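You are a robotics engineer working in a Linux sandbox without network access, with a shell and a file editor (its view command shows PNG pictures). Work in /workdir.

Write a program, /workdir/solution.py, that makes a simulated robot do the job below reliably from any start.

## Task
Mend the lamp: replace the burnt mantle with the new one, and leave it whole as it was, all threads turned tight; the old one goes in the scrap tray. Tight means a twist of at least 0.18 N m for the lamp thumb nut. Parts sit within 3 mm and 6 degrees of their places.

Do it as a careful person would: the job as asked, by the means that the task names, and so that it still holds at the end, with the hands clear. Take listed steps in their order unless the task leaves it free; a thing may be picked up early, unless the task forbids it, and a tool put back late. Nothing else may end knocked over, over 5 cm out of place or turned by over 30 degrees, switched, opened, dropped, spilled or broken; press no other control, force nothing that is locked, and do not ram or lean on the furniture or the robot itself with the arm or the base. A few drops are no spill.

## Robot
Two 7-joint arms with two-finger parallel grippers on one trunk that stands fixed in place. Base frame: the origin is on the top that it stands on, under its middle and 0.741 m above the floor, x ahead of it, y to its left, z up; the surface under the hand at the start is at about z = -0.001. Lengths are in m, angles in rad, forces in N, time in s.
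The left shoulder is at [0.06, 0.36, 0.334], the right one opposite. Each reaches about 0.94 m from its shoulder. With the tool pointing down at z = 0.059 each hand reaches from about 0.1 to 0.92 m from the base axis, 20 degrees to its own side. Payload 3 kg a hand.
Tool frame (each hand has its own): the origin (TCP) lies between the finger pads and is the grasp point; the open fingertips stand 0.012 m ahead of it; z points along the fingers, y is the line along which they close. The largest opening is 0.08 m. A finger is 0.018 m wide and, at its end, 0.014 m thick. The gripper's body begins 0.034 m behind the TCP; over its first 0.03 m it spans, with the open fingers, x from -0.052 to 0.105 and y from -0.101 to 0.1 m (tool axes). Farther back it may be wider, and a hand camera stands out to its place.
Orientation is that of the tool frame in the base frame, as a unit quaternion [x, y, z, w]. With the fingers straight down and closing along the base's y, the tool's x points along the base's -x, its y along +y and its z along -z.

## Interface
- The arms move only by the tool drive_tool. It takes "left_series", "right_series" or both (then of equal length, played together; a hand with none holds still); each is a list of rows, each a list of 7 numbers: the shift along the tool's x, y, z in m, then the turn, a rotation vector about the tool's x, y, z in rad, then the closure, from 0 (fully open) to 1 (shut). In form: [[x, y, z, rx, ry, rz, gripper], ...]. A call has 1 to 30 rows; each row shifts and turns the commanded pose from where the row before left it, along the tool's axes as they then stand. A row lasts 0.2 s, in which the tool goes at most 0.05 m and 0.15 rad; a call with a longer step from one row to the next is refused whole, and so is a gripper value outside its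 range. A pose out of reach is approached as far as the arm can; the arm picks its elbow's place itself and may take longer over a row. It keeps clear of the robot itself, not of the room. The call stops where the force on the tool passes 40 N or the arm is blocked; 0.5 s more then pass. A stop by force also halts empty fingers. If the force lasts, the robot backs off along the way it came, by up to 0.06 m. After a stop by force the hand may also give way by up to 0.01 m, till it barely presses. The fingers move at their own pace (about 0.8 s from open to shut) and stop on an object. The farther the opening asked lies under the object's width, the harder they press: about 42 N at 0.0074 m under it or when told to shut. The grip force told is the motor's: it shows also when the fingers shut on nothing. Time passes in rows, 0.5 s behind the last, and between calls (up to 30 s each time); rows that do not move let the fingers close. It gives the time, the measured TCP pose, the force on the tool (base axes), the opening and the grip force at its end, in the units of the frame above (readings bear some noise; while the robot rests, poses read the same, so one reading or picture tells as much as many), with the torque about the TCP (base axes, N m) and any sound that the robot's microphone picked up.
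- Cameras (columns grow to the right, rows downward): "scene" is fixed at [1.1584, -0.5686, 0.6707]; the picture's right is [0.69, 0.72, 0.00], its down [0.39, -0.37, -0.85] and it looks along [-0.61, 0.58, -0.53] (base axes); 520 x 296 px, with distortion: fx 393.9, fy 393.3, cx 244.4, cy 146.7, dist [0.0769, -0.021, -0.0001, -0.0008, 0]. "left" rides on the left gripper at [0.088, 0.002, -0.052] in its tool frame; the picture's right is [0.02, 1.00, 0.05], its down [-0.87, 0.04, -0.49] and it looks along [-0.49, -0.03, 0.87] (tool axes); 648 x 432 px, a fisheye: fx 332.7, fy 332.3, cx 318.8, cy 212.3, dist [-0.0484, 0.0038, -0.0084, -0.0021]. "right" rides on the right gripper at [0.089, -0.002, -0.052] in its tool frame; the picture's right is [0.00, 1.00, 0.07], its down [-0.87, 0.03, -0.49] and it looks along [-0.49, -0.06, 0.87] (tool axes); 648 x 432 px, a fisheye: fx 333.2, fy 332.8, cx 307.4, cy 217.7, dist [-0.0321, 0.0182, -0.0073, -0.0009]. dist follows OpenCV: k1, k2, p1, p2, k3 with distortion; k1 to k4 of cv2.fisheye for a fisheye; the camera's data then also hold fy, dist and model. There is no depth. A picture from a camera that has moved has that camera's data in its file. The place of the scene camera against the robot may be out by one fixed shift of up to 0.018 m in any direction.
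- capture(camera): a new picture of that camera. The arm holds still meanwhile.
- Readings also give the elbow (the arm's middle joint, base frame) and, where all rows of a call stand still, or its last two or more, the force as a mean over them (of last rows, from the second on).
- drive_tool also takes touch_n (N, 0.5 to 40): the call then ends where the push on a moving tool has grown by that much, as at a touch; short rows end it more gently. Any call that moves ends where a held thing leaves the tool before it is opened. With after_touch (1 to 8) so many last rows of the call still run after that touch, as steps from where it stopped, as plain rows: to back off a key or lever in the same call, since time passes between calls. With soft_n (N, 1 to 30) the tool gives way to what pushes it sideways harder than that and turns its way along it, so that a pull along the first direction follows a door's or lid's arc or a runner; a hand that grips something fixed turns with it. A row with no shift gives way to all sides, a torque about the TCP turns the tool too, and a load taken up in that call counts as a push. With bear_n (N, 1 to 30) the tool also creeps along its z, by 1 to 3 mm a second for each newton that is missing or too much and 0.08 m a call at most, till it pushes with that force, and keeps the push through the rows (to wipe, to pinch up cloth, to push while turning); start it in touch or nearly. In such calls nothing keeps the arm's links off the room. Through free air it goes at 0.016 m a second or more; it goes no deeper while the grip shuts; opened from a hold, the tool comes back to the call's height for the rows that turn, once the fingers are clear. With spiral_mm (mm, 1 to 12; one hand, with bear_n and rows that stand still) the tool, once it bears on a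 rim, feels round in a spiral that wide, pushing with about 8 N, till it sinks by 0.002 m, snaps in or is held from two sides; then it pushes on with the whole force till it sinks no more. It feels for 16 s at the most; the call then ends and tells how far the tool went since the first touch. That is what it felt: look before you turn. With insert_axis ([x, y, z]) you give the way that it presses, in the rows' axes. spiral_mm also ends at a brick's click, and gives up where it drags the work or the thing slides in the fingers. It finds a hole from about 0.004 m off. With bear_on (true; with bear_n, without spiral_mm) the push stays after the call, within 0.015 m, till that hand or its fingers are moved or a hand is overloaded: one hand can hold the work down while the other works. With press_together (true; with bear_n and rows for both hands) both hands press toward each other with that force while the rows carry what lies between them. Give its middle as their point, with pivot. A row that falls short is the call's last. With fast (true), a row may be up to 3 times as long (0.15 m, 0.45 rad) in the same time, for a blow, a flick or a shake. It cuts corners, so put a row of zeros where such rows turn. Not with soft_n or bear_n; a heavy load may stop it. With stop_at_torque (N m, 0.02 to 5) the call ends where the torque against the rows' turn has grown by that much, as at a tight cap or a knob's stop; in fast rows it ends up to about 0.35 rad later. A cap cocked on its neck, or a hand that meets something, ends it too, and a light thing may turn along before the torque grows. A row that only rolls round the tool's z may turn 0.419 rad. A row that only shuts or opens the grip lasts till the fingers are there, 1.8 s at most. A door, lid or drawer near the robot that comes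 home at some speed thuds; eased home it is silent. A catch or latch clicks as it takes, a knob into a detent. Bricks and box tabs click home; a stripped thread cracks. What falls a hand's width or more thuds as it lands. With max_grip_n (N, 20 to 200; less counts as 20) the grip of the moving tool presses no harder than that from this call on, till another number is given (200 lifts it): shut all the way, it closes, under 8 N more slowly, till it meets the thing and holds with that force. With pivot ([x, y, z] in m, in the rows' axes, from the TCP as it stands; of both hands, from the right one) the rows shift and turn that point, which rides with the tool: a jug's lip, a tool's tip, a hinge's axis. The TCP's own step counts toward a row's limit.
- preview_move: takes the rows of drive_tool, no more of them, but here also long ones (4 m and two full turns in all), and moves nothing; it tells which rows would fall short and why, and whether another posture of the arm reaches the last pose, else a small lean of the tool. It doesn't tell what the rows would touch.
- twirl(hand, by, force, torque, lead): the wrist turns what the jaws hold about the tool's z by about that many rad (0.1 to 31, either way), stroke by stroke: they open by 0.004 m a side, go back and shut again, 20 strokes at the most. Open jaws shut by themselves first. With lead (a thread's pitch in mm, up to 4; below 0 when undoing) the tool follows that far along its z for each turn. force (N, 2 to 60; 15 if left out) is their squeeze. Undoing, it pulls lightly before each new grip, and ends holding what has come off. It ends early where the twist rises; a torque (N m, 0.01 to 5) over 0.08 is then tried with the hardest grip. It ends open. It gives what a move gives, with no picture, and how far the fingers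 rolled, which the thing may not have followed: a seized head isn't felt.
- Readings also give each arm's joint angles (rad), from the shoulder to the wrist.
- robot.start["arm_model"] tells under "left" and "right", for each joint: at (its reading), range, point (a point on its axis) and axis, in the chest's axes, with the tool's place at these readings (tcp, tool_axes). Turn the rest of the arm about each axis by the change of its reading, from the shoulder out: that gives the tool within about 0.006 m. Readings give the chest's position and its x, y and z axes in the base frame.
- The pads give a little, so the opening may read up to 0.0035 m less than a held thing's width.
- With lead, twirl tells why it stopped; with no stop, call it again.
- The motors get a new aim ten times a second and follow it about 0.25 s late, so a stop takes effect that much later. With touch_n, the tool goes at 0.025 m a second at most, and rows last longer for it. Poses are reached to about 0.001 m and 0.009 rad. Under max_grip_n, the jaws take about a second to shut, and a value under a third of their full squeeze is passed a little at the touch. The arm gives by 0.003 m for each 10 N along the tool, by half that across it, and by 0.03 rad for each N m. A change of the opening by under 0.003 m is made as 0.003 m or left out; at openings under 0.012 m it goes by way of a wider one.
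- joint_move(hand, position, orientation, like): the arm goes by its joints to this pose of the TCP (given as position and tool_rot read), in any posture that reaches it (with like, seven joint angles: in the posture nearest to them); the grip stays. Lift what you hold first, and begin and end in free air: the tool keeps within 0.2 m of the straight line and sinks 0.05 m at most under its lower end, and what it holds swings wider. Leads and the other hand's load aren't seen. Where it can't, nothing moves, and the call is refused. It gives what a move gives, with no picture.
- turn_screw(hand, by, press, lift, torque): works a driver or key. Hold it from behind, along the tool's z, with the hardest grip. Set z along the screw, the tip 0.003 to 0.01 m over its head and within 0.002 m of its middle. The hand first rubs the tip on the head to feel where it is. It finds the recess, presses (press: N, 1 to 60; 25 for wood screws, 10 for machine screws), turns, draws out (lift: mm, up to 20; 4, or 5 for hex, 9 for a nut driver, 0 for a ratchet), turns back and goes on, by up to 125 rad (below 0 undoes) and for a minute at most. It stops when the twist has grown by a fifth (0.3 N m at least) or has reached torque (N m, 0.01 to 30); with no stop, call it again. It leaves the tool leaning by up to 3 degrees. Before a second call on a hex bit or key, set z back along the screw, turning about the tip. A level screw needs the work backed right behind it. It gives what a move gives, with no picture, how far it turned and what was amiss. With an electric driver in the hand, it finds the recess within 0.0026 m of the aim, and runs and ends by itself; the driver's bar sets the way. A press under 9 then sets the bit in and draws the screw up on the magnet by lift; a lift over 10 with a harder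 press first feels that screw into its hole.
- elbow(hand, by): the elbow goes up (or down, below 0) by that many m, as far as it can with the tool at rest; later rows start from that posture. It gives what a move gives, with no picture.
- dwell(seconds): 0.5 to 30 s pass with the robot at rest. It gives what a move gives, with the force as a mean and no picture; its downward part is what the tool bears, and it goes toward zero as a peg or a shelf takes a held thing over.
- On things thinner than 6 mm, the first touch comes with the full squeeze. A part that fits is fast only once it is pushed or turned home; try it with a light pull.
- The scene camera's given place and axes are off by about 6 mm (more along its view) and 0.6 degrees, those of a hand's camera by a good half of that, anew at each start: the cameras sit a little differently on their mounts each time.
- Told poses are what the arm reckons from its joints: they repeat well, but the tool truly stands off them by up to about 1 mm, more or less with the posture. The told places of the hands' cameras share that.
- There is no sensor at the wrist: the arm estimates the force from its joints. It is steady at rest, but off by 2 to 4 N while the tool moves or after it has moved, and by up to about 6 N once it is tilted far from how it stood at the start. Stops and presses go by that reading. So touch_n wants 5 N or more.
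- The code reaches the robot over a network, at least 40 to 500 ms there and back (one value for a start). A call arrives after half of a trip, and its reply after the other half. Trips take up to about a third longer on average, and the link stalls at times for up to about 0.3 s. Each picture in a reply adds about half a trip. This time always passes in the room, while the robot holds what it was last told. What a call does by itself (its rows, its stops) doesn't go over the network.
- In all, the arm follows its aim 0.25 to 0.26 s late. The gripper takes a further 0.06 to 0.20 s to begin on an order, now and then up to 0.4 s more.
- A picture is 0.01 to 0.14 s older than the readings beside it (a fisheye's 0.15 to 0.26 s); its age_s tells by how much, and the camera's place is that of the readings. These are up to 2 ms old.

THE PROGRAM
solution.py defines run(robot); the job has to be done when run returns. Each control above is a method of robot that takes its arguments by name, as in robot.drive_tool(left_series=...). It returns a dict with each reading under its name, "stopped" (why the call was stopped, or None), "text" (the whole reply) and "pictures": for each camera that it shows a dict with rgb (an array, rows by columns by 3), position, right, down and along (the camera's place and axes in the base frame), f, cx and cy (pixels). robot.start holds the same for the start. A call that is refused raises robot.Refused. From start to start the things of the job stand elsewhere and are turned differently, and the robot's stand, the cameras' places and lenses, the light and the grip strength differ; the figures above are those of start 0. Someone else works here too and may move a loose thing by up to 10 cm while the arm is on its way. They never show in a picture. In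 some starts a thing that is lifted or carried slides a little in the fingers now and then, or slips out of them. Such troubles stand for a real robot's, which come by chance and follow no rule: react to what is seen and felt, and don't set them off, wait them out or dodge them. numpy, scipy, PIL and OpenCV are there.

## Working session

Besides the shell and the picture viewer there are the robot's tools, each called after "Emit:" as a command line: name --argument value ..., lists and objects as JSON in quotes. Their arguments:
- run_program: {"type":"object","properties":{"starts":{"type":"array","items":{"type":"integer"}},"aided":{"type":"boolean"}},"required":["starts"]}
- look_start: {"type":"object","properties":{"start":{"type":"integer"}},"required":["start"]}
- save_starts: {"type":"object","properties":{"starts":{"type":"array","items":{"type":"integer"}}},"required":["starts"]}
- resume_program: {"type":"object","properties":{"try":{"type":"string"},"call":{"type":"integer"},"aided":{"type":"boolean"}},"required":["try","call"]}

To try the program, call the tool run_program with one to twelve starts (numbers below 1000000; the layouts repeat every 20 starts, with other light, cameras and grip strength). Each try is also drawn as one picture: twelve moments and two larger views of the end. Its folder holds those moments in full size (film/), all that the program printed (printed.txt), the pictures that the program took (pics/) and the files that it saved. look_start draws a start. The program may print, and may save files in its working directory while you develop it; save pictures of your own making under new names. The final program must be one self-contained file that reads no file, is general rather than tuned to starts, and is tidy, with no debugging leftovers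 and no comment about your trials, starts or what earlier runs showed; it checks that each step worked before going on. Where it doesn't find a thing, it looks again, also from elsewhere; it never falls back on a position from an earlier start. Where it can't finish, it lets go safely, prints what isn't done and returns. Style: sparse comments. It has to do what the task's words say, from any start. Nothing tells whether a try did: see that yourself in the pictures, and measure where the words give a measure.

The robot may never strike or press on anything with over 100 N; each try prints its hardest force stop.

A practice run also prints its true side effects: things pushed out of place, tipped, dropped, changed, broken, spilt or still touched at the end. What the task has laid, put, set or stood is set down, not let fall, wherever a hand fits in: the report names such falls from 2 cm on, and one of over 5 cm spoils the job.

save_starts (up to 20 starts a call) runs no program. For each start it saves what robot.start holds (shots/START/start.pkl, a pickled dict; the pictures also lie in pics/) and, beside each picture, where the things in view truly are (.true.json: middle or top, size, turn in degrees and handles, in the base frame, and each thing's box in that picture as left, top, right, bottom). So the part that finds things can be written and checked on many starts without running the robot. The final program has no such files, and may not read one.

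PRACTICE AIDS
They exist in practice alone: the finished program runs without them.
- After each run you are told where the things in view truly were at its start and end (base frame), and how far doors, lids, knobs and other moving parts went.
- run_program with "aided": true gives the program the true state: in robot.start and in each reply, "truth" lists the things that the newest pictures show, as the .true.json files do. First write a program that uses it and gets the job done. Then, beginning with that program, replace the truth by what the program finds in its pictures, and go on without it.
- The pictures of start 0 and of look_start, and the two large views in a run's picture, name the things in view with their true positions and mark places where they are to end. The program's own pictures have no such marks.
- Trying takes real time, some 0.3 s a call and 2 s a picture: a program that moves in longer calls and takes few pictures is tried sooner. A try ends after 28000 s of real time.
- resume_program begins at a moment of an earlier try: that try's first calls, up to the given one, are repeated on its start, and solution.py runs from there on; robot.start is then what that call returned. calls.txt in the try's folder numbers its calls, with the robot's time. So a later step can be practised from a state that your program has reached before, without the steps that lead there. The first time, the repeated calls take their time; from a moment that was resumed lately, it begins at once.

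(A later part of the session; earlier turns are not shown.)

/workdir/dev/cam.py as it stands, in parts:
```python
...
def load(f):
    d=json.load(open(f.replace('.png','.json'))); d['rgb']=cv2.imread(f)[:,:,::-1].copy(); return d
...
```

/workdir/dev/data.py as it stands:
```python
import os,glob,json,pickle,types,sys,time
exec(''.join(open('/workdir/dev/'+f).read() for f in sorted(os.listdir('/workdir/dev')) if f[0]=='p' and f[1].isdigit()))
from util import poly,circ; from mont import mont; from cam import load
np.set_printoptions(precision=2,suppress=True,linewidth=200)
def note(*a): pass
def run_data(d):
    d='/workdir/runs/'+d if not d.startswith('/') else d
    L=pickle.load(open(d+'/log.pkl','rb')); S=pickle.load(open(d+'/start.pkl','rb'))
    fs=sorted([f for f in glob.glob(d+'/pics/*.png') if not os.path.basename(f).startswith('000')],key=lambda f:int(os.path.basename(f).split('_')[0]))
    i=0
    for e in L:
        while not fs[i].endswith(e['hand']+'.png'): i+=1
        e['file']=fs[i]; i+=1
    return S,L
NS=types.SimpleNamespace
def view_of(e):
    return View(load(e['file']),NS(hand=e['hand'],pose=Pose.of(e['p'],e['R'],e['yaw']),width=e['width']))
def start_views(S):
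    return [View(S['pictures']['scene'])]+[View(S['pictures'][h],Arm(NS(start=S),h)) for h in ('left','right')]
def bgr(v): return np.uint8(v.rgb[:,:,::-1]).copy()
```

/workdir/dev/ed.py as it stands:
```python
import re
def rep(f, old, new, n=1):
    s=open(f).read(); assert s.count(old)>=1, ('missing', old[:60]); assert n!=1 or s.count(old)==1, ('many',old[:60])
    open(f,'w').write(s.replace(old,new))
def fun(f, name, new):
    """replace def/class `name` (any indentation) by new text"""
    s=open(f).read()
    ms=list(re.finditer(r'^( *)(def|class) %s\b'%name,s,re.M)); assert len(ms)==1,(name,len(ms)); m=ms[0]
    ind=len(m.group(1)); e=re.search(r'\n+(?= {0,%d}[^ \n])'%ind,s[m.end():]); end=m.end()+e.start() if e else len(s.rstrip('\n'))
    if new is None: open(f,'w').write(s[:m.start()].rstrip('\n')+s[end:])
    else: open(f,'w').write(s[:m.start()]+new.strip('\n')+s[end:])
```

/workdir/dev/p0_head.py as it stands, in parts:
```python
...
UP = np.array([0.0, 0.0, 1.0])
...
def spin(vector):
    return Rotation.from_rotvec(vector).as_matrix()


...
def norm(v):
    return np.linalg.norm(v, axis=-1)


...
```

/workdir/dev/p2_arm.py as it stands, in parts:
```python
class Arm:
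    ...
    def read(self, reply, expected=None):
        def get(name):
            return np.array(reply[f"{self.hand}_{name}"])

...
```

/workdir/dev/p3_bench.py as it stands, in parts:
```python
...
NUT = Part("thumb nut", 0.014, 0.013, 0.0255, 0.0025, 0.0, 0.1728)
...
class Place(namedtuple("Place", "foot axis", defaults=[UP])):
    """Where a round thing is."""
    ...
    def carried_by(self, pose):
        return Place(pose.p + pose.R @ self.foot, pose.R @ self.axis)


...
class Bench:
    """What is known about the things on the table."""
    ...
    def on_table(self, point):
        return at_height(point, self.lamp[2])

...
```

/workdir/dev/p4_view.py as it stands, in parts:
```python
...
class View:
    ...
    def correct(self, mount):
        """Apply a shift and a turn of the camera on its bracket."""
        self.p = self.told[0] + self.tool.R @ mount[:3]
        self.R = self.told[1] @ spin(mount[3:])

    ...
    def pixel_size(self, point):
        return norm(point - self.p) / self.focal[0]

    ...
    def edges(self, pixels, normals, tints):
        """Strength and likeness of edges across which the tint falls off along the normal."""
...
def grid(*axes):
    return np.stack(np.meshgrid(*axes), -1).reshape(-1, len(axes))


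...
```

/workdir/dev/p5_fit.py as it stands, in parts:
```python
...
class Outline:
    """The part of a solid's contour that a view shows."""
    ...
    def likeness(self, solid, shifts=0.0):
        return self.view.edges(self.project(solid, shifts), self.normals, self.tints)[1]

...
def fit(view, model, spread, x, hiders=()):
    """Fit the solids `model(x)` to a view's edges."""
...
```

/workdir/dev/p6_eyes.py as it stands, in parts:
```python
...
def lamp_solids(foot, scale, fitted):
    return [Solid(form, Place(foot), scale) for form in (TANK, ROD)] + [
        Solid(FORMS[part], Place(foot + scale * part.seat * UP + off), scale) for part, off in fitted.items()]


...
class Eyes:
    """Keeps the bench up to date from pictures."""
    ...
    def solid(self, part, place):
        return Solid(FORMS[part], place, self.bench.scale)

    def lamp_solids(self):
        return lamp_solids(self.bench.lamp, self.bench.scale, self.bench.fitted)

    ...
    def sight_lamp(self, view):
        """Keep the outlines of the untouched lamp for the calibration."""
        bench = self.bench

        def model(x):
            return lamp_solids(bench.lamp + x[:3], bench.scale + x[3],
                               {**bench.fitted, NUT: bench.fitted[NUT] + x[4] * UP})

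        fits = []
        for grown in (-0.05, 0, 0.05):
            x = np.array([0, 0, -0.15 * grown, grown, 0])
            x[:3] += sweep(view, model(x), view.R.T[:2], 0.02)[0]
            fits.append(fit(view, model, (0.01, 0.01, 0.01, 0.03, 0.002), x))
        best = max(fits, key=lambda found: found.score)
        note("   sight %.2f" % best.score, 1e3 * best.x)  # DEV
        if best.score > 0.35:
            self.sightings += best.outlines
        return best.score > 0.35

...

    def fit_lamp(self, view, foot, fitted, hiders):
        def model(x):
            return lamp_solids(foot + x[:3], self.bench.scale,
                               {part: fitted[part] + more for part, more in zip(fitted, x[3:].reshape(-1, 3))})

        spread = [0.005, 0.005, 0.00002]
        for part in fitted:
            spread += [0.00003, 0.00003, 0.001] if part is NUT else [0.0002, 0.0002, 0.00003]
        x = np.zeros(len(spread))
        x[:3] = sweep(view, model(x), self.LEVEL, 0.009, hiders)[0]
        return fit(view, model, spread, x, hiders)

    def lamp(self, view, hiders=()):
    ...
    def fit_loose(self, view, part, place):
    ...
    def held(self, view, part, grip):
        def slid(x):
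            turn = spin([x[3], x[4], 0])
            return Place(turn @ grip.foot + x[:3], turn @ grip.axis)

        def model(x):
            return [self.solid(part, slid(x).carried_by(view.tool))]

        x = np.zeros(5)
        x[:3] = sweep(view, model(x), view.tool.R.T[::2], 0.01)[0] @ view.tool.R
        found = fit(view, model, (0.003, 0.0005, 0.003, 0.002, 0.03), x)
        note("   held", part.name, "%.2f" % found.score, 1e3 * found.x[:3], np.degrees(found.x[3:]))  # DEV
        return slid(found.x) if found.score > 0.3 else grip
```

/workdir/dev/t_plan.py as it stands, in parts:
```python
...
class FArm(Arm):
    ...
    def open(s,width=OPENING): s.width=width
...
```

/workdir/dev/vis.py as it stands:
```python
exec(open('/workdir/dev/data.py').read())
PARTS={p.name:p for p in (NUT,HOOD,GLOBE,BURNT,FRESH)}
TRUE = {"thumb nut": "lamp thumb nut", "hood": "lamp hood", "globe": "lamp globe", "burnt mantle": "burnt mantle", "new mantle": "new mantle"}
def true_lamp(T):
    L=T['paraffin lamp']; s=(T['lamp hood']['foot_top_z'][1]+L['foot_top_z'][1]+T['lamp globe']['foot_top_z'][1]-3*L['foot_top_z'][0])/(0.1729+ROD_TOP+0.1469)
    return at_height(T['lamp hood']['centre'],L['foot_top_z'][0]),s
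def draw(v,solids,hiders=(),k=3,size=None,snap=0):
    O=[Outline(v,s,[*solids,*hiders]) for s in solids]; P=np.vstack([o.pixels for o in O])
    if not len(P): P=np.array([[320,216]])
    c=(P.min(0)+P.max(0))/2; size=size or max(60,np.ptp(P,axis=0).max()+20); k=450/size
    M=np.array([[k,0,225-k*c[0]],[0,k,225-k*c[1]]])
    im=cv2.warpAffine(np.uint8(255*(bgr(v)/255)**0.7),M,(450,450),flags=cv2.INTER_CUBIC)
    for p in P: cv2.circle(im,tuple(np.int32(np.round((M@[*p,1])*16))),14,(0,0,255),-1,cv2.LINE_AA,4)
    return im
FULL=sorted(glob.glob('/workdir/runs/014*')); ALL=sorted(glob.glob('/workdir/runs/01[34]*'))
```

View /workdir/v/a.png

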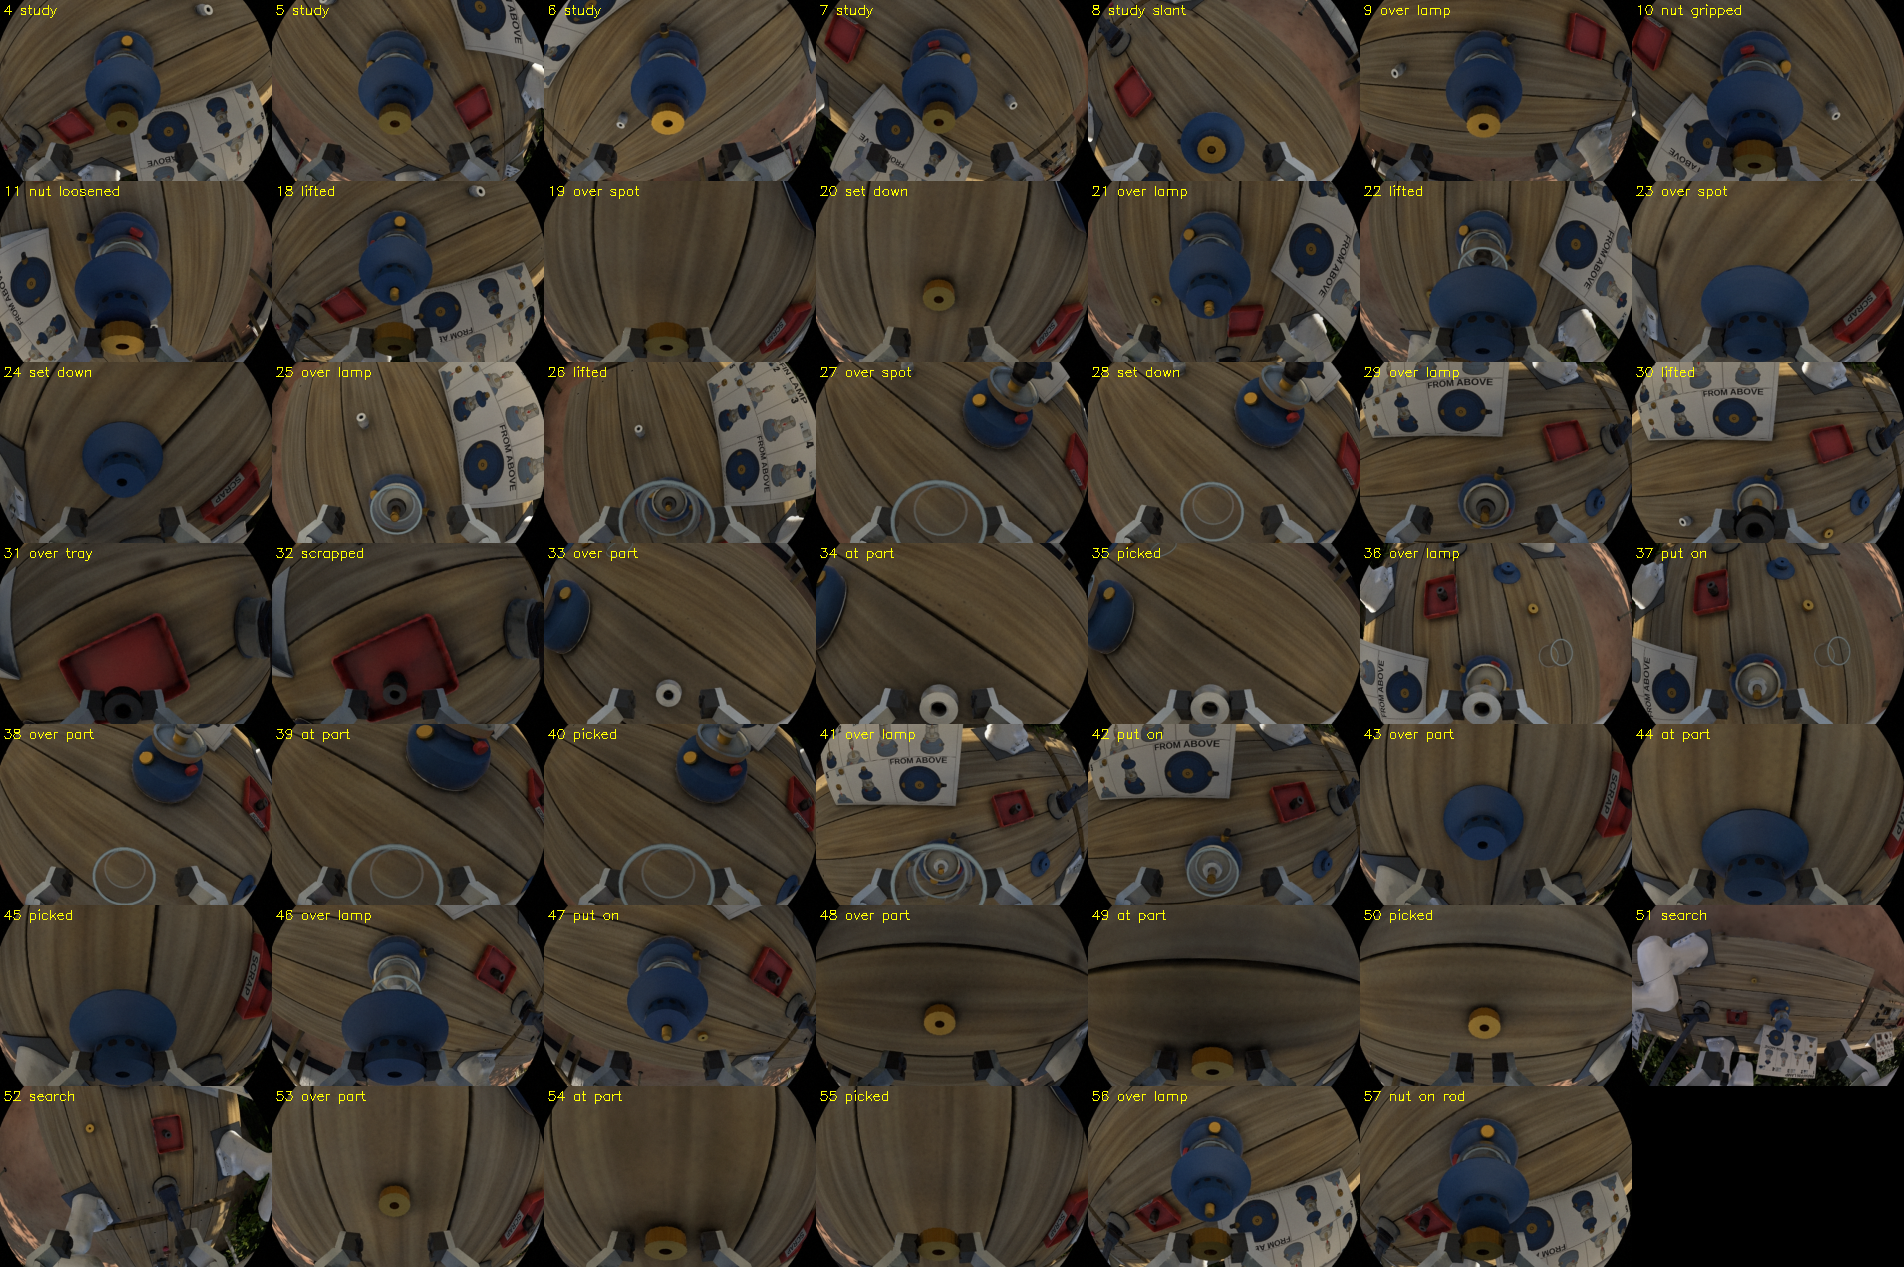

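```bash
cd /workdir/dev && cat > t7.py <<'E'
exec(open('vis.py').read())
N=[]
def note(*a): N.append(a)
def setup(d):
    bd,m=pickle.load(open('/tmp/c_%s.pkl'%d[-3:],'rb')); b=Bench(); b.__dict__.update(bd); E=Eyes(None,b); E.mounts=m; return b,E
if __name__=='__main__':
  for k in sys.argv[1:]:
    d='/workdir/runs/014_start'+k; S,L=run_data(d); b,E=setup(d); T0=L[3]['all']; foot,s=true_lamp(T0)
    off=spin(-np.radians(T0['paraffin lamp']['yaw'])*UP)@(foot-T0['paraffin lamp']['centre'])
    for i,e in list(enumerate(L))[9:]:
        if e['tag']=='search': continue
        v=view_of(e); v.correct(E.mounts[v.hand]); T=e['all']; t0=time.time()
        b.fitted={PARTS[n]:b.fitted.get(PARTS[n],np.zeros(3)) for n in e['fitted']}
        if NUT in b.fitted: b.fitted[NUT]=e['slack']*UP
        out='%d %-14s'%(i,e['tag']); H=[]
        if e['held'] and e['held'] not in e['fitted']:
            p=PARTS[e['held']]; N.clear(); g=E.held(v,p,Place(*e['grip'])); pl=g.carried_by(v.tool); t=T[TRUE[p.name]]
            out+=' H %s %s d%s tilt %.1f/%s'%(p.name[:5],N[0][2],np.round(1e3*(pl.foot+b.scale*p.height/2*pl.axis-t['centre']),1),np.degrees(np.arccos(pl.axis[2].clip(-1,1))),t['tilt']); H=[E.solid(p,pl)]
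        if e['tag'] in('over lamp','lifted','put on','done','tighten') or 'nut' in e['tag']:
            N.clear(); ok=E.lamp(v,H); Lm=T['paraffin lamp']; tf=Lm['centre']+spin(np.radians(Lm['yaw'])*UP)@off
            out+=' L %s n%d d%s'%(N[0][0][-4:],N[0][1],np.round(1e3*(b.lamp-tf)[:2],1))
            if NUT in b.fitted: out+=' slack %.1f/%.0f'%(1e3*b.fitted[NUT][2],1e3*(T['lamp thumb nut']['foot_top_z'][0]-T['lamp hood']['foot_top_z'][1]))
        if e['tag'] in('set down','over part','at part'):
            p=min(PARTS.values(),key=lambda p:norm((T[TRUE[p.name]]['centre']-e['p'])[:2])); c=b.on_table(T[TRUE[p.name]]['centre'])
            sc,pl=E.fit_loose(v,p,Place(c+[0.005,-0.004,0])); out+=' P %s %.2f d%s'%(p.name[:5],sc,np.round(1e3*(pl.foot-c)[:2],1))
        print(out,'%.1f'%(time.time()-t0),flush=True)
E
python3 t7.py 112
```

```text
9 over lamp      L 0.64 n328 d[-0.5  0.2] slack 1.4/1 0.4
10 nut gripped    L 0.65 n294 d[-0.3  0.4] slack 1.2/1 0.4
11 nut loosened   L 0.66 n299 d[-0.6  0.5] slack 1.3/2 0.4
12 nut stroke     L 0.63 n296 d[-0.6  0.4] slack 2.7/3 0.4
13 nut stroke     L 0.63 n301 d[-0.2  0.5] slack 3.5/3 0.4
14 nut stroke     L 0.60 n312 d[-0.6  1.3] slack 4.7/5 0.4
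15 nut stroke     L 0.65 n314 d[-0.7  1.2] slack 5.7/6 0.4
16 nut stroke     L 0.50 n315 d[-0.5  1.1] slack 5.4/8 0.4
17 nut stroke     L 0.65 n315 d[-0.4  0.9] slack 6.6/7 0.4
18 lifted         H thumb 0.72 d[-0.2  0.8  0.5] tilt 0.3/0 L 0.59 n294 d[-0.2  1.1] 0.3
19 over spot      H thumb 0.75 d[-0.2  1.   0.2] tilt 0.2/0 0.1
20 set down       P thumb 0.76 d[-0.2  0.8] 0.1
21 over lamp      L 0.60 n302 d[-0.2  1.2] 0.3
22 lifted         H hood 0.71 d[-0.6  0.4  0.1] tilt 0.4/0 L 0.58 n406 d[-0.5  1.1] 0.3
23 over spot      H hood 0.61 d[0.1 0.2 0.9] tilt 0.4/0 0.1
24 set down       P hood 0.66 d[-0.7  0.3] 0.1
25 over lamp      L 0.56 n565 d[-0.1  1.2] 0.2
26 lifted         H globe 0.73 d[-0.2  0.9  0.3] tilt 0.2/0 L 0.57 n319 d[-0.4  1.5] 0.2
27 over spot      H globe 0.85 d[-0.9  1.2 -0.3] tilt 0.1/0 0.1
28 set down       P globe 0.85 d[-0.8  1.2] 0.1
29 over lamp      L 0.65 n316 d[-0.1  1.2] 0.1
30 lifted         H burnt 0.59 d[-1.   1.2  0.3] tilt 0.5/2 L 0.55 n124 d[-0.   1.1] 0.1
31 over tray      H burnt 0.22 d[ 0.3 -0.3 -1.4] tilt 17.3/17 0.1
32 scrapped       0.0
33 over part      P new m 0.78 d[-0.4  1. ] 0.1
34 at part        P new m 0.83 d[-0.3  1. ] 0.1
35 picked         H new m 0.76 d[-0.1  1.2  0.3] tilt 0.8/0 0.1
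36 over lamp      H new m 0.77 d[0.1 0.3 0.9] tilt 0.3/0 L 0.65 n102 d[-0.5  0.9] 0.1
37 put on         L 0.64 n316 d[-0.6  1. ] 0.1
38 over part      P globe 0.74 d[-0.8  1.2] 0.1
39 at part        P globe 0.75 d[-0.8  1.2] 0.1
40 picked         H globe 0.77 d[-0.6  0.7 -0.2] tilt 0.1/0 0.1
41 over lamp      H globe 0.65 d[-0.3  0.8  0.4] tilt 0.1/0 L 0.54 n318 d[-0.1  1.2] 0.2
42 put on         L 0.61 n565 d[-0.4  0.9] 0.2
43 over part      P hood 0.66 d[-0.6 -0. ] 0.1
44 at part        P hood 0.57 d[ 0.2 -0.2] 0.2
45 picked         H hood 0.70 d[-0.3 -0.   0.3] tilt 0.3/0 0.1
46 over lamp      H hood 0.69 d[-0.  -0.4  0.6] tilt 0.2/0 L 0.53 n360 d[-0.4  1. ] 0.3
47 put on         L 0.54 n305 d[-0.7  0.8] 0.3
48 over part      P thumb 0.79 d[-1.2  0.4] 0.1
49 at part        P thumb 0.67 d[-1.2 -0.1] 0.1
50 picked         H thumb 0.13 d[ 0.1 -1.3 46.3] tilt 0.1/0 0.1
53 over part      P thumb 0.78 d[-0.5  0.8] 0.1
54 at part        P thumb 0.71 d[0.2 0.7] 0.1
55 picked         H thumb 0.76 d[-1.   0.8  0.6] tilt 0.2/0 0.1
56 over lamp      H thumb 0.74 d[-0.   1.1  0.1] tilt 0.2/0 L 0.59 n304 d[-0.5  1.3] 0.3
57 nut on rod     H thumb 0.74 d[0.3 0.9 0.5] tilt 0.6/0 L 0.63 n243 d[-0.4  1. ] 0.3
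58 nut stroke     L 0.45 n324 d[-0.9  0.6] slack 8.1/5 0.4
59 nut stroke     L 0.33 n314 d[0.1 0.8] slack 6.6/3 0.4
60 nut stroke     L 0.42 n317 d[-0.8  0.9] slack 5.8/4 0.4
61 nut stroke     L 0.45 n315 d[0.3 0.5] slack 5.3/3 0.4
62 nut stroke     L 0.46 n309 d[0.1 0.7] slack 5.0/2 0.4
63 nut stroke     L 0.49 n299 d[-0.2  0.4] slack 3.5/1 0.4
64 nut stroke     L 0.48 n293 d[-0.6  0.7] slack 3.2/0 0.4
65 nut nearly down L 0.47 n335 d[-0.8  0.9] slack 3.3/0 0.4
66 tighten        L 0.48 n289 d[-0.3  0.6] slack 3.0/0 0.4
67 tighten        L 0.47 n288 d[-0.5  0.9] slack 2.8/-1 0.4
68 done           L 0.61 n313 d[-0.7  0.8] slack 0.1/0 0.3
```

```bash
cd /workdir/runs && grep -l twirl */calls.txt; grep -h -i "twirl\|twist" 00*/printed.txt 010*/printed.txt | cut -c1-330 | head -30; cat 017_start118/printed.txt | cut -c1-200 | head -60; cat 017_start118/notes.txt 2>/dev/null | cut -c1-200| head -60
```

```text
003_start0/calls.txt
005_start0/calls.txt
006_start0/calls.txt
007_start0/calls.txt
008_start0/calls.txt
009_start0/calls.txt
010_start0/calls.txt
011_start1/calls.txt
011_start17/calls.txt
011_start19/calls.txt
012_start17/calls.txt
t: 602.4 | position: [0.5397, 0.0445, 0.1855] | force: [0.3, -1.3, -0.7] | mean force: [0.31, -1.34, -0.76] | torque: [0.34, -0.01, 0.25] | width: 0.0397 | gripper_force: 0.2 | fingers rolled: 11.1 | strokes: 6 | stopped: the twist at the wrist rose to the torque asked for
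twirl 602.4 [0.5397 0.0445 0.1855] yaw 0.935 [ 0.3 -1.3 -0.7] [ 0.34 -0.01  0.25] 0.0397 0.2 0.179 129.0 26.0 25.0 the twist at the wrist rose to the torqu []
   0.0 #1 start yaw 53.5 [488.9 -77.8 207. ] 0.0283 [-4.9 -3.2 12.9] [ 0.17  0.06 -0.09] rel 82.0 lamp 45.0 [0.191, 0.207] None
 580.8 #3 open yaw 53.4 [488.9 -77.8 206.9] 0.0413 [-0.3 -1.4  1.3] [ 0.23 -0.06 -0.04] rel 82.0 lamp 45.0 [0.191, 0.207] None
 583.5 #5 back yaw 225.9 [488.9 -77.1 202.3] 0.0411 [ 0.1 -0.5  4.3] [ 0.11 -0.01 -0.13] rel 82.0 lamp 45.0 [0.191, 0.207] None
 586.9 #9 settled yaw 225.2 [488.8 -77.6 209.6] 0.0413 [ 0.2 -0.9  0.8] [ 0.23  0.11 -0.23] rel 82.0 lamp 45.0 [0.191, 0.207] None
 588.9 #11 shut yaw 225.2 [489.1 -77.7 209.5] 0.0286 [ 1.  -2.2  0.5] [ 0.16  0.   -0.13] rel 82.0 lamp 45.0 [0.191, 0.207] None
 590.8 #12       ! drive_tool stopped in row 4 (right hand): the torque grew by the amount asked; the commanded pose is now the measured one
 590.8 #13 roll yaw 192.2 [489.1 -77.5 209.2] 0.0286 [ 1.1 -0.4 -0.6] [-0.02  0.02  0.05] rel 48.0 lamp 45.0 [0.191, 0.207] stopped in row 4 (right hand): the torque grew by the amount asked; th
 593.2 #15 step yaw 187.5 [489.5 -77.3 208. ] 0.0283 [-4.6 -3.4 10.3] [ 0.06 -0.15 -0.08] rel 39.0 lamp 45.0 [0.191, 0.207] None
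 595.5 #17 step yaw 183.0 [489.5 -77.3 208. ] 0.0283 [-4.4 -4.4 12. ] [ 0.01  0.07 -0.12] rel 34.0 lamp 45.0 [0.191, 0.207] None
 597.9 #19 step yaw 178.2 [489.6 -77.3 207.9] 0.0283 [-4.1 -4.7 11.9] [0.08 0.2  0.1 ] rel 29.0 lamp 45.0 [0.191, 0.207] None
 600.3 #21 step yaw 173.7 [489.6 -77.3 207.9] 0.0283 [-3.4 -3.9 10.2] [-0.02  0.24  0.07] rel 25.0 lamp 45.0 [0.191, 0.207] None
 602.6 #23 step yaw 168.9 [489.6 -77.3 207.8] 0.0283 [ 0.3 -3.6 11.9] [-0.01  0.25  0.  ] rel 20.0 lamp 45.0 [0.191, 0.206] None
 605.0 #25 step yaw 164.4 [489.6 -77.2 207.8] 0.0283 [-1.  -3.9 12.4] [0.22 0.2  0.05] rel 15.0 lamp 45.0 [0.191, 0.206] None
 607.4 #27 step yaw 159.7 [489.6 -77.3 207.8] 0.0283 [-0.3 -3.4  9.7] [0.21 0.03 0.03] rel 10.0 lamp 45.0 [0.191, 0.206] None
 609.4 #29 open yaw 159.7 [489.6 -77.3 207.7] 0.0413 [-0.6 -1.2  1.5] [ 0.29 -0.07  0.01] rel 10.0 lamp 45.0 [0.191, 0.206] None
 611.5 #30 [ 0.27 -0.07  0.  ]
 613.3 #31 [ 0.27 -0.08  0.02]
 615.1 #32 [ 0.27 -0.08  0.01]
 616.8 #33 [ 0.28 -0.09  0.02]
 618.6 #34 [ 0.27 -0.08  0.02]
 621.4 #35 [ 0.26 -0.07  0.01]
 624.1 #36 [ 0.27 -0.06  0.01]
 626.9 #37 [ 0.27 -0.08  0.02]
 629.6 #38 [ 0.29 -0.07  0.02]
 632.4 #39 [ 0.26 -0.07  0.01]
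```

```bash
cd /workdir/runs && grep -h twirl 003*/calls.txt 005*/calls.txt 011*/calls.txt 012*/calls.txt| cut -c1-260 | head -40; for d in 011_start1 011_start17 012_start17; do echo $d; grep -h -i "nut\|tw" $d/printed.txt | cut -c1-220 | head -12; done; for d in 015_start120 016_start111; do echo $d; cat $d/printed.txt | cut -c1-160 | head -42; done
```

```text
13 54.3 s twirl
15 90.9 s twirl
17 126.9 s twirl
19 163.6 s twirl
21 200.6 s twirl
23 237.0 s twirl
13 54.3 s twirl
15 90.9 s twirl
17 126.9 s twirl
19 163.6 s twirl
21 200.6 s twirl
23 237.0 s twirl
24 260.4 s twirl
25 283.7 s twirl
26 293.0 s twirl
63 138.5 s twirl
86 177.0 s twirl
73 148.2 s twirl
86 177.0 s twirl
011_start1
  48.8 #20    take thumb nut 0.0275 [-1.7  0.3 -0.2]
  48.8 #21     nut gripped nut gap 1.0 slack 1.0 rel yaw 222.0 lamp yaw 136.0 [0.462, -0.045, 0.1]
  59.6 #29    take thumb nut 0.0278 [ 3.1  1.2 -0.7]
  70.9 #35    take thumb nut 0.0278 [4.6 1.  0.1]
  81.5 #40    take thumb nut 0.0275 [2.2 3.7 0.5]
  92.0 #45    take thumb nut 0.0278 [ 1.2  0.7 -0.4]
 101.3 #49    take thumb nut 0.0278 [ 2.4  1.6 -3. ]
 110.7 #53    take thumb nut 0.0277 [0.1 1.  0.1]
 120.9 #58    take thumb nut 0.0272 [2.4 0.5 0. ]
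 127.5 #62     nut loose nut gap 7.0 slack 7.8 rel yaw 82.0 lamp yaw 136.0 [0.462, -0.045, 0.1]
 138.5 #63       ! twirl stops so far: 1, the hardest at 69 N | fingers rolled: -5.061 | strokes: 2 | stopped: it has come off its thread and is still held
 140.0 #65    held thumb nut off mm [ 0.7333 -0.4965  1.9021] tilt 0 lean -0.0009008568325373413
011_start17
  51.7 #22    take thumb nut 0.0279 [ 1.  -0.6 -1.3]
  60.5 #28    MOVED lamp thumb nut [0.65, -0.111, 0.197] [0.59, -0.11, 0.197] 80.0 80.0 0
  73.2 #35    take thumb nut 0.0285 [1.  1.1 0.8]
  73.2 #36     nut gripped nut gap 0.0 slack 0.0 rel yaw 82.0 lamp yaw -2.0 [0.599, -0.111, 0.098]
  84.1 #44    take thumb nut 0.0279 [ 0.8  1.3 -0.7]
  93.8 #48    take thumb nut 0.0285 [0.1 1.3 1.4]
 104.4 #53    take thumb nut 0.0288 [2.  0.8 0. ]
 114.9 #58    take thumb nut 0.0285 [1.4 0.3 0.6]
 125.5 #63    take thumb nut 0.0279 [ 0.9 -0.6  0.4]
 134.9 #67    take thumb nut 0.0285 [-0.3  0.5  0.2]
 146.2 #73    take thumb nut 0.0288 [3.  2.5 0. ]
 156.6 #78    take thumb nut 0.0282 [-0.4  1.2 -0.3]
012_start17
015_start120
   0.0 #1 start yaw -104.8 [537.9  43.9 186.9] [-3.4  0.4 12.5] [ 0.06 -0.08  0.04] rel 266.0 lamp 61.0 [0.538, 0.044, 0.179] None
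 597.5 #3 open yaw -104.8 [537.8  43.9 186.7] [-0.3 -0.6  3. ] [ 0.07 -0.04  0.03] rel 266.0 lamp 61.0 [0.538, 0.044, 0.179] None
 600.0 #5 back yaw 67.2 [537.1  43.8 181. ] [-1.  -0.9 -0.9] [ 0.09 -0.09  0.08] rel 266.0 lamp 61.0 [0.538, 0.044, 0.179] None
 602.8 #9 settled yaw 67.3 [537.5  42.9 189. ] [-1.7  0.7 -0.5] [ 0.01 -0.09  0.15] rel 266.0 lamp 61.0 [0.538, 0.044, 0.179] None
 604.2 #11 shut yaw 67.2 [537.7  42.8 189.3] [-0.5  0.5 -0.9] [ 0.   -0.04  0.12] rel 266.0 lamp 61.0 [0.538, 0.044, 0.179] None
 605.7 #13 bear yaw 67.3 [537.7  42.7 189.1] [-4.   1.5 11.5] [ 0.06 -0.11  0.16] rel 265.0 lamp 61.0 [0.538, 0.044, 0.179] None
 608.3 #15 roll yaw -70.4 [537.8  44.1 188.4] [-3.7  2.3 12.1] [ 0.27 -0.27  0.  ] rel 126.0 lamp 61.0 [0.538, 0.044, 0.179] None
 609.8 #17 step yaw -74.2 [537.8  44.1 188.4] [-2.3  3.5 11.2] [0.03 0.01 0.13] rel 122.0 lamp 61.0 [0.538, 0.044, 0.179] None
 611.3 #19 step yaw -78.1 [537.9  44.  188.3] [-5.  2. 14.] [ 0.27 -0.15  0.1 ] rel 118.0 lamp 61.0 [0.538, 0.044, 0.179] None
 612.8 #21 step yaw -82.3 [538.   44.  188.2] [-3.5  2.  11.1] [ 0.29 -0.08  0.08] rel 114.0 lamp 61.0 [0.538, 0.044, 0.179] None
 614.2 #23 step yaw -86.1 [538.   44.  188.2] [-1.9  1.4 12.4] [0.31 0.02 0.09] rel 110.0 lamp 61.0 [0.538, 0.044, 0.179] None
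 615.7 #25 step yaw -90.0 [538.   44.  188.2] [-1.9  2.3 12.8] [0.22 0.09 0.12] rel 106.0 lamp 61.0 [0.538, 0.044, 0.179] None
 617.2 #27 step yaw -94.3 [538.1  44.  188. ] [-3.1  3.3 10.2] [ 0.04 -0.14  0.17] rel 102.0 lamp 61.0 [0.538, 0.044, 0.179] None
 618.6 #29 step yaw -98.1 [538.1  43.9 188. ] [-3.   3.2 12.9] [ 0.16 -0.05  0.19] rel 98.0 lamp 61.0 [0.538, 0.044, 0.179] None
 620.1 #31 step yaw -102.2 [538.   43.4 187.6] [-1.4  3.  10.4] [0.04 0.11 0.13] rel 88.0 lamp 62.0 [0.538, 0.044, 0.179] None
 621.6 #33 step yaw -105.9 [538.   43.4 187.2] [-2.9  1.3 12.3] [ 0.05 -0.16  0.22] rel 87.0 lamp 62.0 [0.538, 0.044, 0.179] None
 623.0 #35 step yaw -110.0 [538.1  43.4 187. ] [-1.2  2.1 11.4] [-0.07 -0.16  0.35] rel 85.0 lamp 62.0 [0.538, 0.044, 0.179] None
 624.5 #37 step yaw -114.0 [538.1  43.4 186.9] [-3.4 -0.8 10.9] [ 0.25 -0.3   0.41] rel 82.0 lamp 62.0 [0.538, 0.044, 0.179] None
 626.0 #39 step yaw -118.2 [538.1  43.4 186.5] [-2.8 -1.5 13.3] [ 0.39 -0.04  0.39] rel 80.0 lamp 62.0 [0.538, 0.044, 0.179] None
 627.5 #41 step yaw -121.8 [537.9  43.1 186.3] [-2.   0.4 11.6] [ 0.08 -0.23  0.44] rel 80.0 lamp 62.0 [0.538, 0.044, 0.179] None
 629.0 #43 step yaw -126.1 [537.7  42.8 186.4] [-1.7 -0.3 10.9] [ 0.11 -0.17  0.37] rel 80.0 lamp 62.0 [0.538, 0.044, 0.179] None
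 630.4 #45 step yaw -130.2 [537.5  42.6 186.4] [-4.3 -1.3 12.3] [ 0.13 -0.11  0.37] rel 80.0 lamp 62.0 [0.538, 0.044, 0.179] None
 632.0 #47 step yaw -134.2 [537.8  43.  186.4] [-2.1 -1.7 11. ] [ 0.26 -0.1   0.25] rel 79.0 lamp 62.0 [0.538, 0.044, 0.179] None
 634.0 #49 open yaw -134.4 [537.7  43.1 186.3] [-0.7 -2.1 -0.9] [ 0.26 -0.08  0.11] rel 79.0 lamp 62.0 [0.538, 0.044, 0.179] None
016_start111
   0.0 #1 start [0. 0. 0.] [0.8 0.9 3.8] [([0.494, -0.109, 0.178], 0), ([0.493, -0.11, 0.127], 0), ([0.501, -0.102, 0.103], 0)] None
 338.4 #3 w 0.03 1 [0.5 0.  0.5] [-0.3  1.   6. ] [([0.494, -0.109, 0.179], 1), ([0.494, -0.11, 0.127], 0), ([0.501, -0.102, 0.103], 0)] None
 339.3 #5 w 0.03 2 [0.8 0.3 0. ] [-1.4  1.9  7.5] [([0.494, -0.109, 0.178], 0), ([0.494, -0.11, 0.127], 0), ([0.501, -0.102, 0.103], 0)] None
 340.2 #7 w 0.03 3 [ 0.8  0.6 -0.1] [-0.1  0.9  7.3] [([0.494, -0.109, 0.178], 0), ([0.494, -0.11, 0.127], 0), ([0.501, -0.102, 0.103], 0)] None
 341.1 #9 w 0.03 4 [0.5 0.8 0. ] [ 0.9 -1.6  7.9] [([0.494, -0.109, 0.179], 1), ([0.494, -0.11, 0.127], 0), ([0.501, -0.102, 0.103], 0)] None
 342.1 #11 w 0.03 5 [ 0.3  0.5 -0.6] [ 2.5 -1.6  8.4] [([0.494, -0.109, 0.178], 0), ([0.494, -0.11, 0.127], 0), ([0.501, -0.102, 0.103], 0)] None
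 343.0 #13 w 0.03 6 [ 0.   0.1 -1.1] [0.2 0.1 9.9] [([0.494, -0.109, 0.178], 0), ([0.494, -0.11, 0.127], 0), ([0.501, -0.102, 0.103], 0)] None
 343.9 #15 w 0.03 7 [-0.1 -0.2 -1.3] [ 0.9  2.  10.5] [([0.494, -0.109, 0.178], 0), ([0.494, -0.11, 0.127], 0), ([0.501, -0.102, 0.103], 0)] None
 344.8 #17 w 0.03 8 [ 0.1 -0.3 -1.6] [ 0.1  2.8 10.4] [([0.494, -0.109, 0.178], 0), ([0.494, -0.11, 0.127], 0), ([0.501, -0.102, 0.103], 0)] None
 345.7 #19 w 0.05 1 [ 0.3 -0.3 -1.6] [0.6 2.8 7.4] [([0.494, -0.109, 0.178], 0), ([0.494, -0.11, 0.127], 0), ([0.501, -0.102, 0.103], 0)] None
 346.6 #21 w 0.05 2 [ 0.7  0.  -2.3] [0.6 2.3 8.7] [([0.494, -0.109, 0.178], 0), ([0.494, -0.11, 0.127], 0), ([0.501, -0.102, 0.103], 0)] None
 347.5 #23 w 0.05 3 [ 0.7  0.8 -1.5] [ 0.4  2.8 10.2] [([0.494, -0.109, 0.179], 2), ([0.494, -0.11, 0.127], 0), ([0.501, -0.102, 0.103], 0)] None
 348.4 #25 w 0.05 4 [-0.1  0.8 -1.7] [-0.4  0.6 10.6] [([0.494, -0.109, 0.179], 2), ([0.494, -0.11, 0.127], 0), ([0.501, -0.102, 0.103], 0)] None
 349.4 #27 w 0.05 5 [-0.3  0.1 -1.9] [1.4 3.5 8.8] [([0.494, -0.11, 0.179], 1), ([0.493, -0.11, 0.127], 0), ([0.501, -0.102, 0.103], 0)] None
 350.2 #29 w 0.05 6 [-0.3  0.1 -3.1] [2.  0.  7.3] [([0.493, -0.109, 0.178], 0), ([0.494, -0.11, 0.127], 0), ([0.501, -0.102, 0.103], 0)] None
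 351.2 #31 w 0.05 7 [-0.2  0.  -2.3] [ 0.  -0.2  7.5] [([0.493, -0.109, 0.179], 2), ([0.494, -0.11, 0.127], 0), ([0.501, -0.102, 0.103], 0)] None
 352.1 #33 w 0.05 8 [ 0.1 -0.1 -2.1] [1.2 4.8 8.3] [([0.493, -0.109, 0.18], 2), ([0.494, -0.11, 0.127], 0), ([0.501, -0.102, 0.103], 0)] None
 353.0 #35 mid [-0.4  0.4 -3.3] [0.6 0.6 5.9] [([0.493, -0.109, 0.178], 0), ([0.494, -0.11, 0.127], 0), ([0.501, -0.102, 0.103], 0)] None
 354.3 #37 down [ 0.4  0.3 -3.4] [ 0.8 -0.7  2.6] [([0.494, -0.109, 0.178], 0), ([0.494, -0.11, 0.127], 0), ([0.501, -0.102, 0.103], 0)] None
```

```bash
cd /workdir/dev && cat > /tmp/e.py <<'E'
from ed import *
fun('p5_fit.py','sweep','''
def sweep(view, solids, directions, reach, hiders=()):
    """The shift along the directions at which the solids best match a view's edges."""
    step = 1.5 * view.pixel_size(solids[-1].foot)
    shifts = grid(*[np.arange(-reach, reach, step)] * len(directions)) @ directions
    score = sum(Outline(view, solid, [*solids, *hiders]).likeness(solid, shifts[:, None]).sum(-1)
                for solid in solids)
    return shifts[np.argmax(score)]
''')
s=open('p6_eyes.py').read()
s=s.replace('0.02)[0]\n            fits','0.02)\n            fits').replace('hiders)[0]','hiders)').replace('0.01)[0] @','0.01) @')
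open('p6_eyes.py','w').write(s)
fun('p6_eyes.py','fit_lamp',None)
fun('p6_eyes.py','lamp','''
    def lamp(self, view, hiders=(), near=None):
        """Measure where the lamp stands and how its topmost part sits."""
        bench = self.bench
        foot = bench.lamp if near is None else near
        top = [None, *bench.fitted][-1]

        def model(x):
            fitted = {part: x[3:] if part is top else off for part, off in bench.fitted.items()}
            return lamp_solids(foot + x[:3], bench.scale, fitted)

        x = np.append(np.zeros(3), bench.fitted.get(top, np.zeros(3)))
        x[:3] = sweep(view, model(x), self.LEVEL, 0.009, hiders)
        if top:
            x[3:] += sweep(view, model(x)[-1:], UP[None], 0.006, [*model(x), *hiders][:len(bench.fitted) + 1])
        play = 0.00003 if top is NUT else 0.0004
        found = fit(view, model, (0.005, 0.005, 0.00005, play, play, 0.005), x, hiders)
        note("   lamp %.2f" % found.score, sum(len(o.weights) for _, o in found.outlines), 1e3 * found.x)  # DEV
        if found.score > 0.35:
            bench.lamp = bench.on_table(foot + found.x[:3])
            if top:
                bench.fitted[top] = found.x[3:]
        return found.score > 0.35
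''')
E
PYTHONPATH=. python3 /tmp/e.py; sed -i "s|if NUT in b.fitted: out+=' slack|out+=' x%s'%np.round(N[0][2][2:],2)\n            if NUT in b.fitted: out+=' rel %d'%((T['lamp thumb nut']['yaw']-Lm['yaw'])%360)+' slack|" t7.py
(python3 t7.py 111 112 113 114 115 116 > /tmp/o1 & python3 t7.py 117 118 120 127 130 139 > /tmp/o2; wait); cat /tmp/o1 /tmp/o2 | grep -B1 "nearly\|tighten\|done"
```

```text
64 nut stroke     L 0.59 n293 d[-0.5  0.9] x[ 0.02 -0.01 -0.    0.04] rel 295 slack 0.0/0 0.4
65 nut nearly down L 0.55 n331 d[-0.6  1.3] x[-0.01  0.02 -0.02  0.26] rel 295 slack 0.3/0 0.4
66 tighten        L 0.55 n294 d[0. 1.] x[-0.    0.01 -0.01  0.48] rel 291 slack 0.5/0 0.4
67 tighten        L 0.51 n290 d[-0.1  1.3] x[ 0.    0.01 -0.01  0.22] rel 291 slack 0.2/-1 0.4
68 done           L 0.56 n316 d[-0.4  1.2] x[-0.01  0.01 -0.01  0.51] rel 291 slack 0.5/0 0.4
--
66 nut stroke     L 0.62 n295 d[-0.4 -0.2] x[0.02 0.   0.   1.69] rel 132 slack 1.7/2 0.4
67 nut nearly down L 0.61 n342 d[-0.3 -0.4] x[ 0.04  0.01 -0.01  1.67] rel 132 slack 1.7/2 0.4
68 tighten        L 0.63 n293 d[-0.4 -0.1] x[ 0.    0.01 -0.    0.89] rel 320 slack 0.9/0 0.4
69 tighten        L 0.58 n295 d[ 0.1 -0.3] x[ 0.01 -0.02  0.01  0.18] rel 147 slack 0.2/0 0.3
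70 tighten        L 0.50 n293 d[ 0.3 -0.4] x[ 0.01 -0.01  0.01  0.41] rel 146 slack 0.4/0 0.3
71 tighten        L 0.52 n296 d[ 0.6 -0.3] x[ 0.   -0.02  0.01  0.42] rel 145 slack 0.4/0 0.3
72 done           L 0.49 n322 d[ 0.3 -0.4] x[-0.   -0.02  0.01  0.52] rel 145 slack 0.5/0 0.3
--
59 nut stroke     L 0.53 n288 d[1. 1.] x[-0.   -0.02 -0.    2.24] rel 338 slack 2.2/1 0.3
60 nut nearly down L 0.51 n343 d[1.4 0.4] x[ 0.02 -0.02  0.    1.9 ] rel 338 slack 1.9/1 0.3
61 tighten        L 0.55 n286 d[1.1 0.9] x[-0.   -0.01  0.    2.2 ] rel 166 slack 2.2/1 0.3
62 tighten        L 0.55 n288 d[0.4 0.8] x[ 0.01 -0.01 -0.    2.11] rel 357 slack 2.1/0 0.3
63 tighten        L 0.41 n285 d[0.6 0.8] x[ 0.01 -0.01  0.    1.23] rel 204 slack 1.2/-1 0.3
64 tighten        L 0.40 n285 d[ 1.  -0.8] x[ 0.   -0.   -0.02  0.69] rel 188 slack 0.7/0 0.3
65 tighten        L 0.48 n278 d[ 0.5 -1.4] x[ 0.02 -0.   -0.    0.42] rel 188 slack 0.4/0 0.3
66 done           L 0.49 n336 d[-0.1 -1.2] x[-0.01  0.01 -0.01 -0.66] rel 188 slack -0.7/0 0.2
--
60 nut stroke     L 0.50 n299 d[ 0.6 -1.3] x[-0.02 -0.01 -0.    0.18] rel 263 slack 0.2/0 0.3
61 nut nearly down L 0.56 n349 d[ 0.5 -0.7] x[ 0.    0.   -0.01  0.07] rel 263 slack 0.1/0 0.3
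62 tighten        L 0.55 n299 d[ 0.8 -1.5] x[-0.01  0.   -0.   -0.06] rel 251 slack -0.1/0 0.3
63 tighten        L 0.54 n297 d[ 0.7 -1.4] x[-0.    0.   -0.    0.04] rel 240 slack 0.0/0 0.3
64 done           L 0.58 n342 d[ 0.6 -1.4] x[-0.    0.   -0.   -0.04] rel 240 slack -0.0/0 0.3
--
60 nut stroke     L 0.55 n297 d[ 0.1 -0.2] x[-0.   -0.02  0.    0.91] rel 79 slack 0.9/1 0.4
61 nut nearly down L 0.58 n333 d[ 0.2 -0. ] x[ 0.03  0.   -0.01  1.09] rel 79 slack 1.1/0 0.4
62 tighten        L 0.57 n294 d[ 0.4 -0.1] x[-0.02  0.   -0.    0.38] rel 267 slack 0.4/0 0.4
63 tighten        L 0.41 n290 d[1.  0.6] x[-0.   -0.   -0.    0.16] rel 191 slack 0.2/0 0.4
64 tighten        L 0.51 n285 d[0.8 0.6] x[ 0.02 -0.01  0.   -0.09] rel 183 slack -0.1/0 0.3
65 done           L 0.51 n310 d[0.3 0.7] x[ 0.01  0.   -0.01 -0.93] rel 183 slack -0.9/0 0.3
--
62 nut stroke     L 0.06 n404 d[-0.1 61.9] x[ 0.    0.   -0.    0.97] rel 278 slack 3.2/0 0.3
63 nut nearly down L 0.06 n369 d[-0.1 61.9] x[-0.   -0.   -0.    8.55] rel 278 slack 3.2/0 0.3
64 tighten        L 0.05 n356 d[-0.1 60.7] x[-0.   -0.   -0.   -0.03] rel 221 slack 3.0/0 0.2
65 tighten        L 0.06 n336 d[-1.1 60.6] x[0.   0.   0.   2.51] rel 221 slack 3.0/0 0.3
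66 done           L 0.08 n285 d[-1.1 60.6] x[-0.   -0.    0.    4.35] rel 221 slack 3.0/0 0.2
--
62 nut stroke     L 0.67 n285 d[ 0.2 -0.5] x[-0.01  0.01 -0.    2.24] rel 60 slack 2.2/2 0.4
63 nut nearly down L 0.61 n324 d[-0.1 -0.5] x[ 0.   -0.    0.01  2.17] rel 60 slack 2.2/2 0.4
64 tighten        L 0.62 n286 d[ 0.2 -0.5] x[-0.03 -0.    0.    1.34] rel 248 slack 1.3/1 0.3
65 tighten        L 0.65 n279 d[ 0.2 -0.6] x[-0.02 -0.   -0.    0.91] rel 82 slack 0.9/1 0.3
66 tighten        L 0.58 n274 d[ 0.1 -0.5] x[-0.02  0.01 -0.01  0.2 ] rel 265 slack 0.2/0 0.3
67 tighten        L 0.47 n281 d[ 0.4 -1. ] x[-0.    0.01  0.01  0.2 ] rel 243 slack 0.2/0 0.3
68 tighten        L 0.54 n272 d[-0.1 -0.3] x[0.01 0.   0.01 0.1 ] rel 223 slack 0.1/0 0.4
69 done           L 0.52 n310 d[ 0.3 -0.2] x[ 0.   -0.    0.02 -0.21] rel 223 slack -0.2/0 0.3
--
62 nut stroke     L 0.56 n309 d[-0. -1.] x[ 0.01 -0.01 -0.    2.82] rel 59 slack 2.8/2 0.3
63 nut nearly down L 0.57 n364 d[ 0.2 -1.3] x[-0.01 -0.04  0.01  2.83] rel 59 slack 2.8/2 0.3
64 tighten        L 0.59 n309 d[-0.1 -0.8] x[-0.01 -0.01  0.    2.19] rel 246 slack 2.2/1 0.3
65 tighten        L 0.66 n304 d[-0.5 -0.8] x[0.01 0.   0.   1.7 ] rel 75 slack 1.7/1 0.3
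66 tighten        L 0.64 n303 d[-0.5 -0.9] x[0.02 0.   0.   1.17] rel 266 slack 1.2/0 0.3
67 tighten        L 0.61 n304 d[-0.5 -0.1] x[-0.02 -0.01  0.    0.54] rel 102 slack 0.5/0 0.3
68 tighten        L 0.62 n305 d[-0.4  0.1] x[-0.01 -0.01  0.    0.6 ] rel 106 slack 0.6/0 0.3
69 done           L 0.60 n338 d[-0.4 -0.2] x[-0.02 -0.    0.   -0.14] rel 106 slack -0.1/0 0.3
--
63 nut stroke     L 0.60 n304 d[-0.6  0.8] x[-0.02  0.   -0.    1.98] rel 317 slack 2.0/2 0.3
64 nut nearly down L 0.61 n344 d[-0.8  0.6] x[ 0.01 -0.    0.01  1.82] rel 317 slack 1.8/2 0.3
65 tighten        L 0.58 n300 d[-0.4  0.8] x[-0.01 -0.    0.    1.49] rel 140 slack 1.5/1 0.3
66 tighten        L 0.51 n303 d[-0.2 -0.2] x[-0.01 -0.01  0.01  0.76] rel 329 slack 0.8/0 0.3
67 tighten        L 0.46 n297 d[0.2 0.2] x[-0.   -0.01  0.01  0.22] rel 167 slack 0.2/0 0.3
68 tighten        L 0.44 n300 d[ 0.4 -0.2] x[ 0.   -0.    0.01  0.06] rel 154 slack 0.1/0 0.3
69 tighten        L 0.42 n296 d[0.2 0. ] x[ 0.01 -0.01  0.01  0.07] rel 151 slack 0.1/0 0.3
70 done           L 0.48 n324 d[0.2 0.7] x[-0.   -0.01  0.01  0.26] rel 151 slack 0.3/0 0.4
--
60 nut stroke     L 0.56 n318 d[0.1 0.2] x[0.   0.01 0.01 0.4 ] rel 149 slack 0.4/0 0.3
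61 nut nearly down L 0.62 n360 d[-0.9 -0.2] x[0.02 0.   0.   0.4 ] rel 149 slack 0.4/0 0.3
62 tighten        L 0.65 n302 d[ 0.4 -0.1] x[0.02 0.   0.   0.34] rel 148 slack 0.3/0 0.3
63 tighten        L 0.65 n302 d[0.2 0.1] x[0.02 0.   0.   0.3 ] rel 148 slack 0.3/0 0.3
64 done           L 0.59 n345 d[-0.3  0.5] x[ 0.01  0.01 -0.    0.13] rel 148 slack 0.1/0 0.3
```

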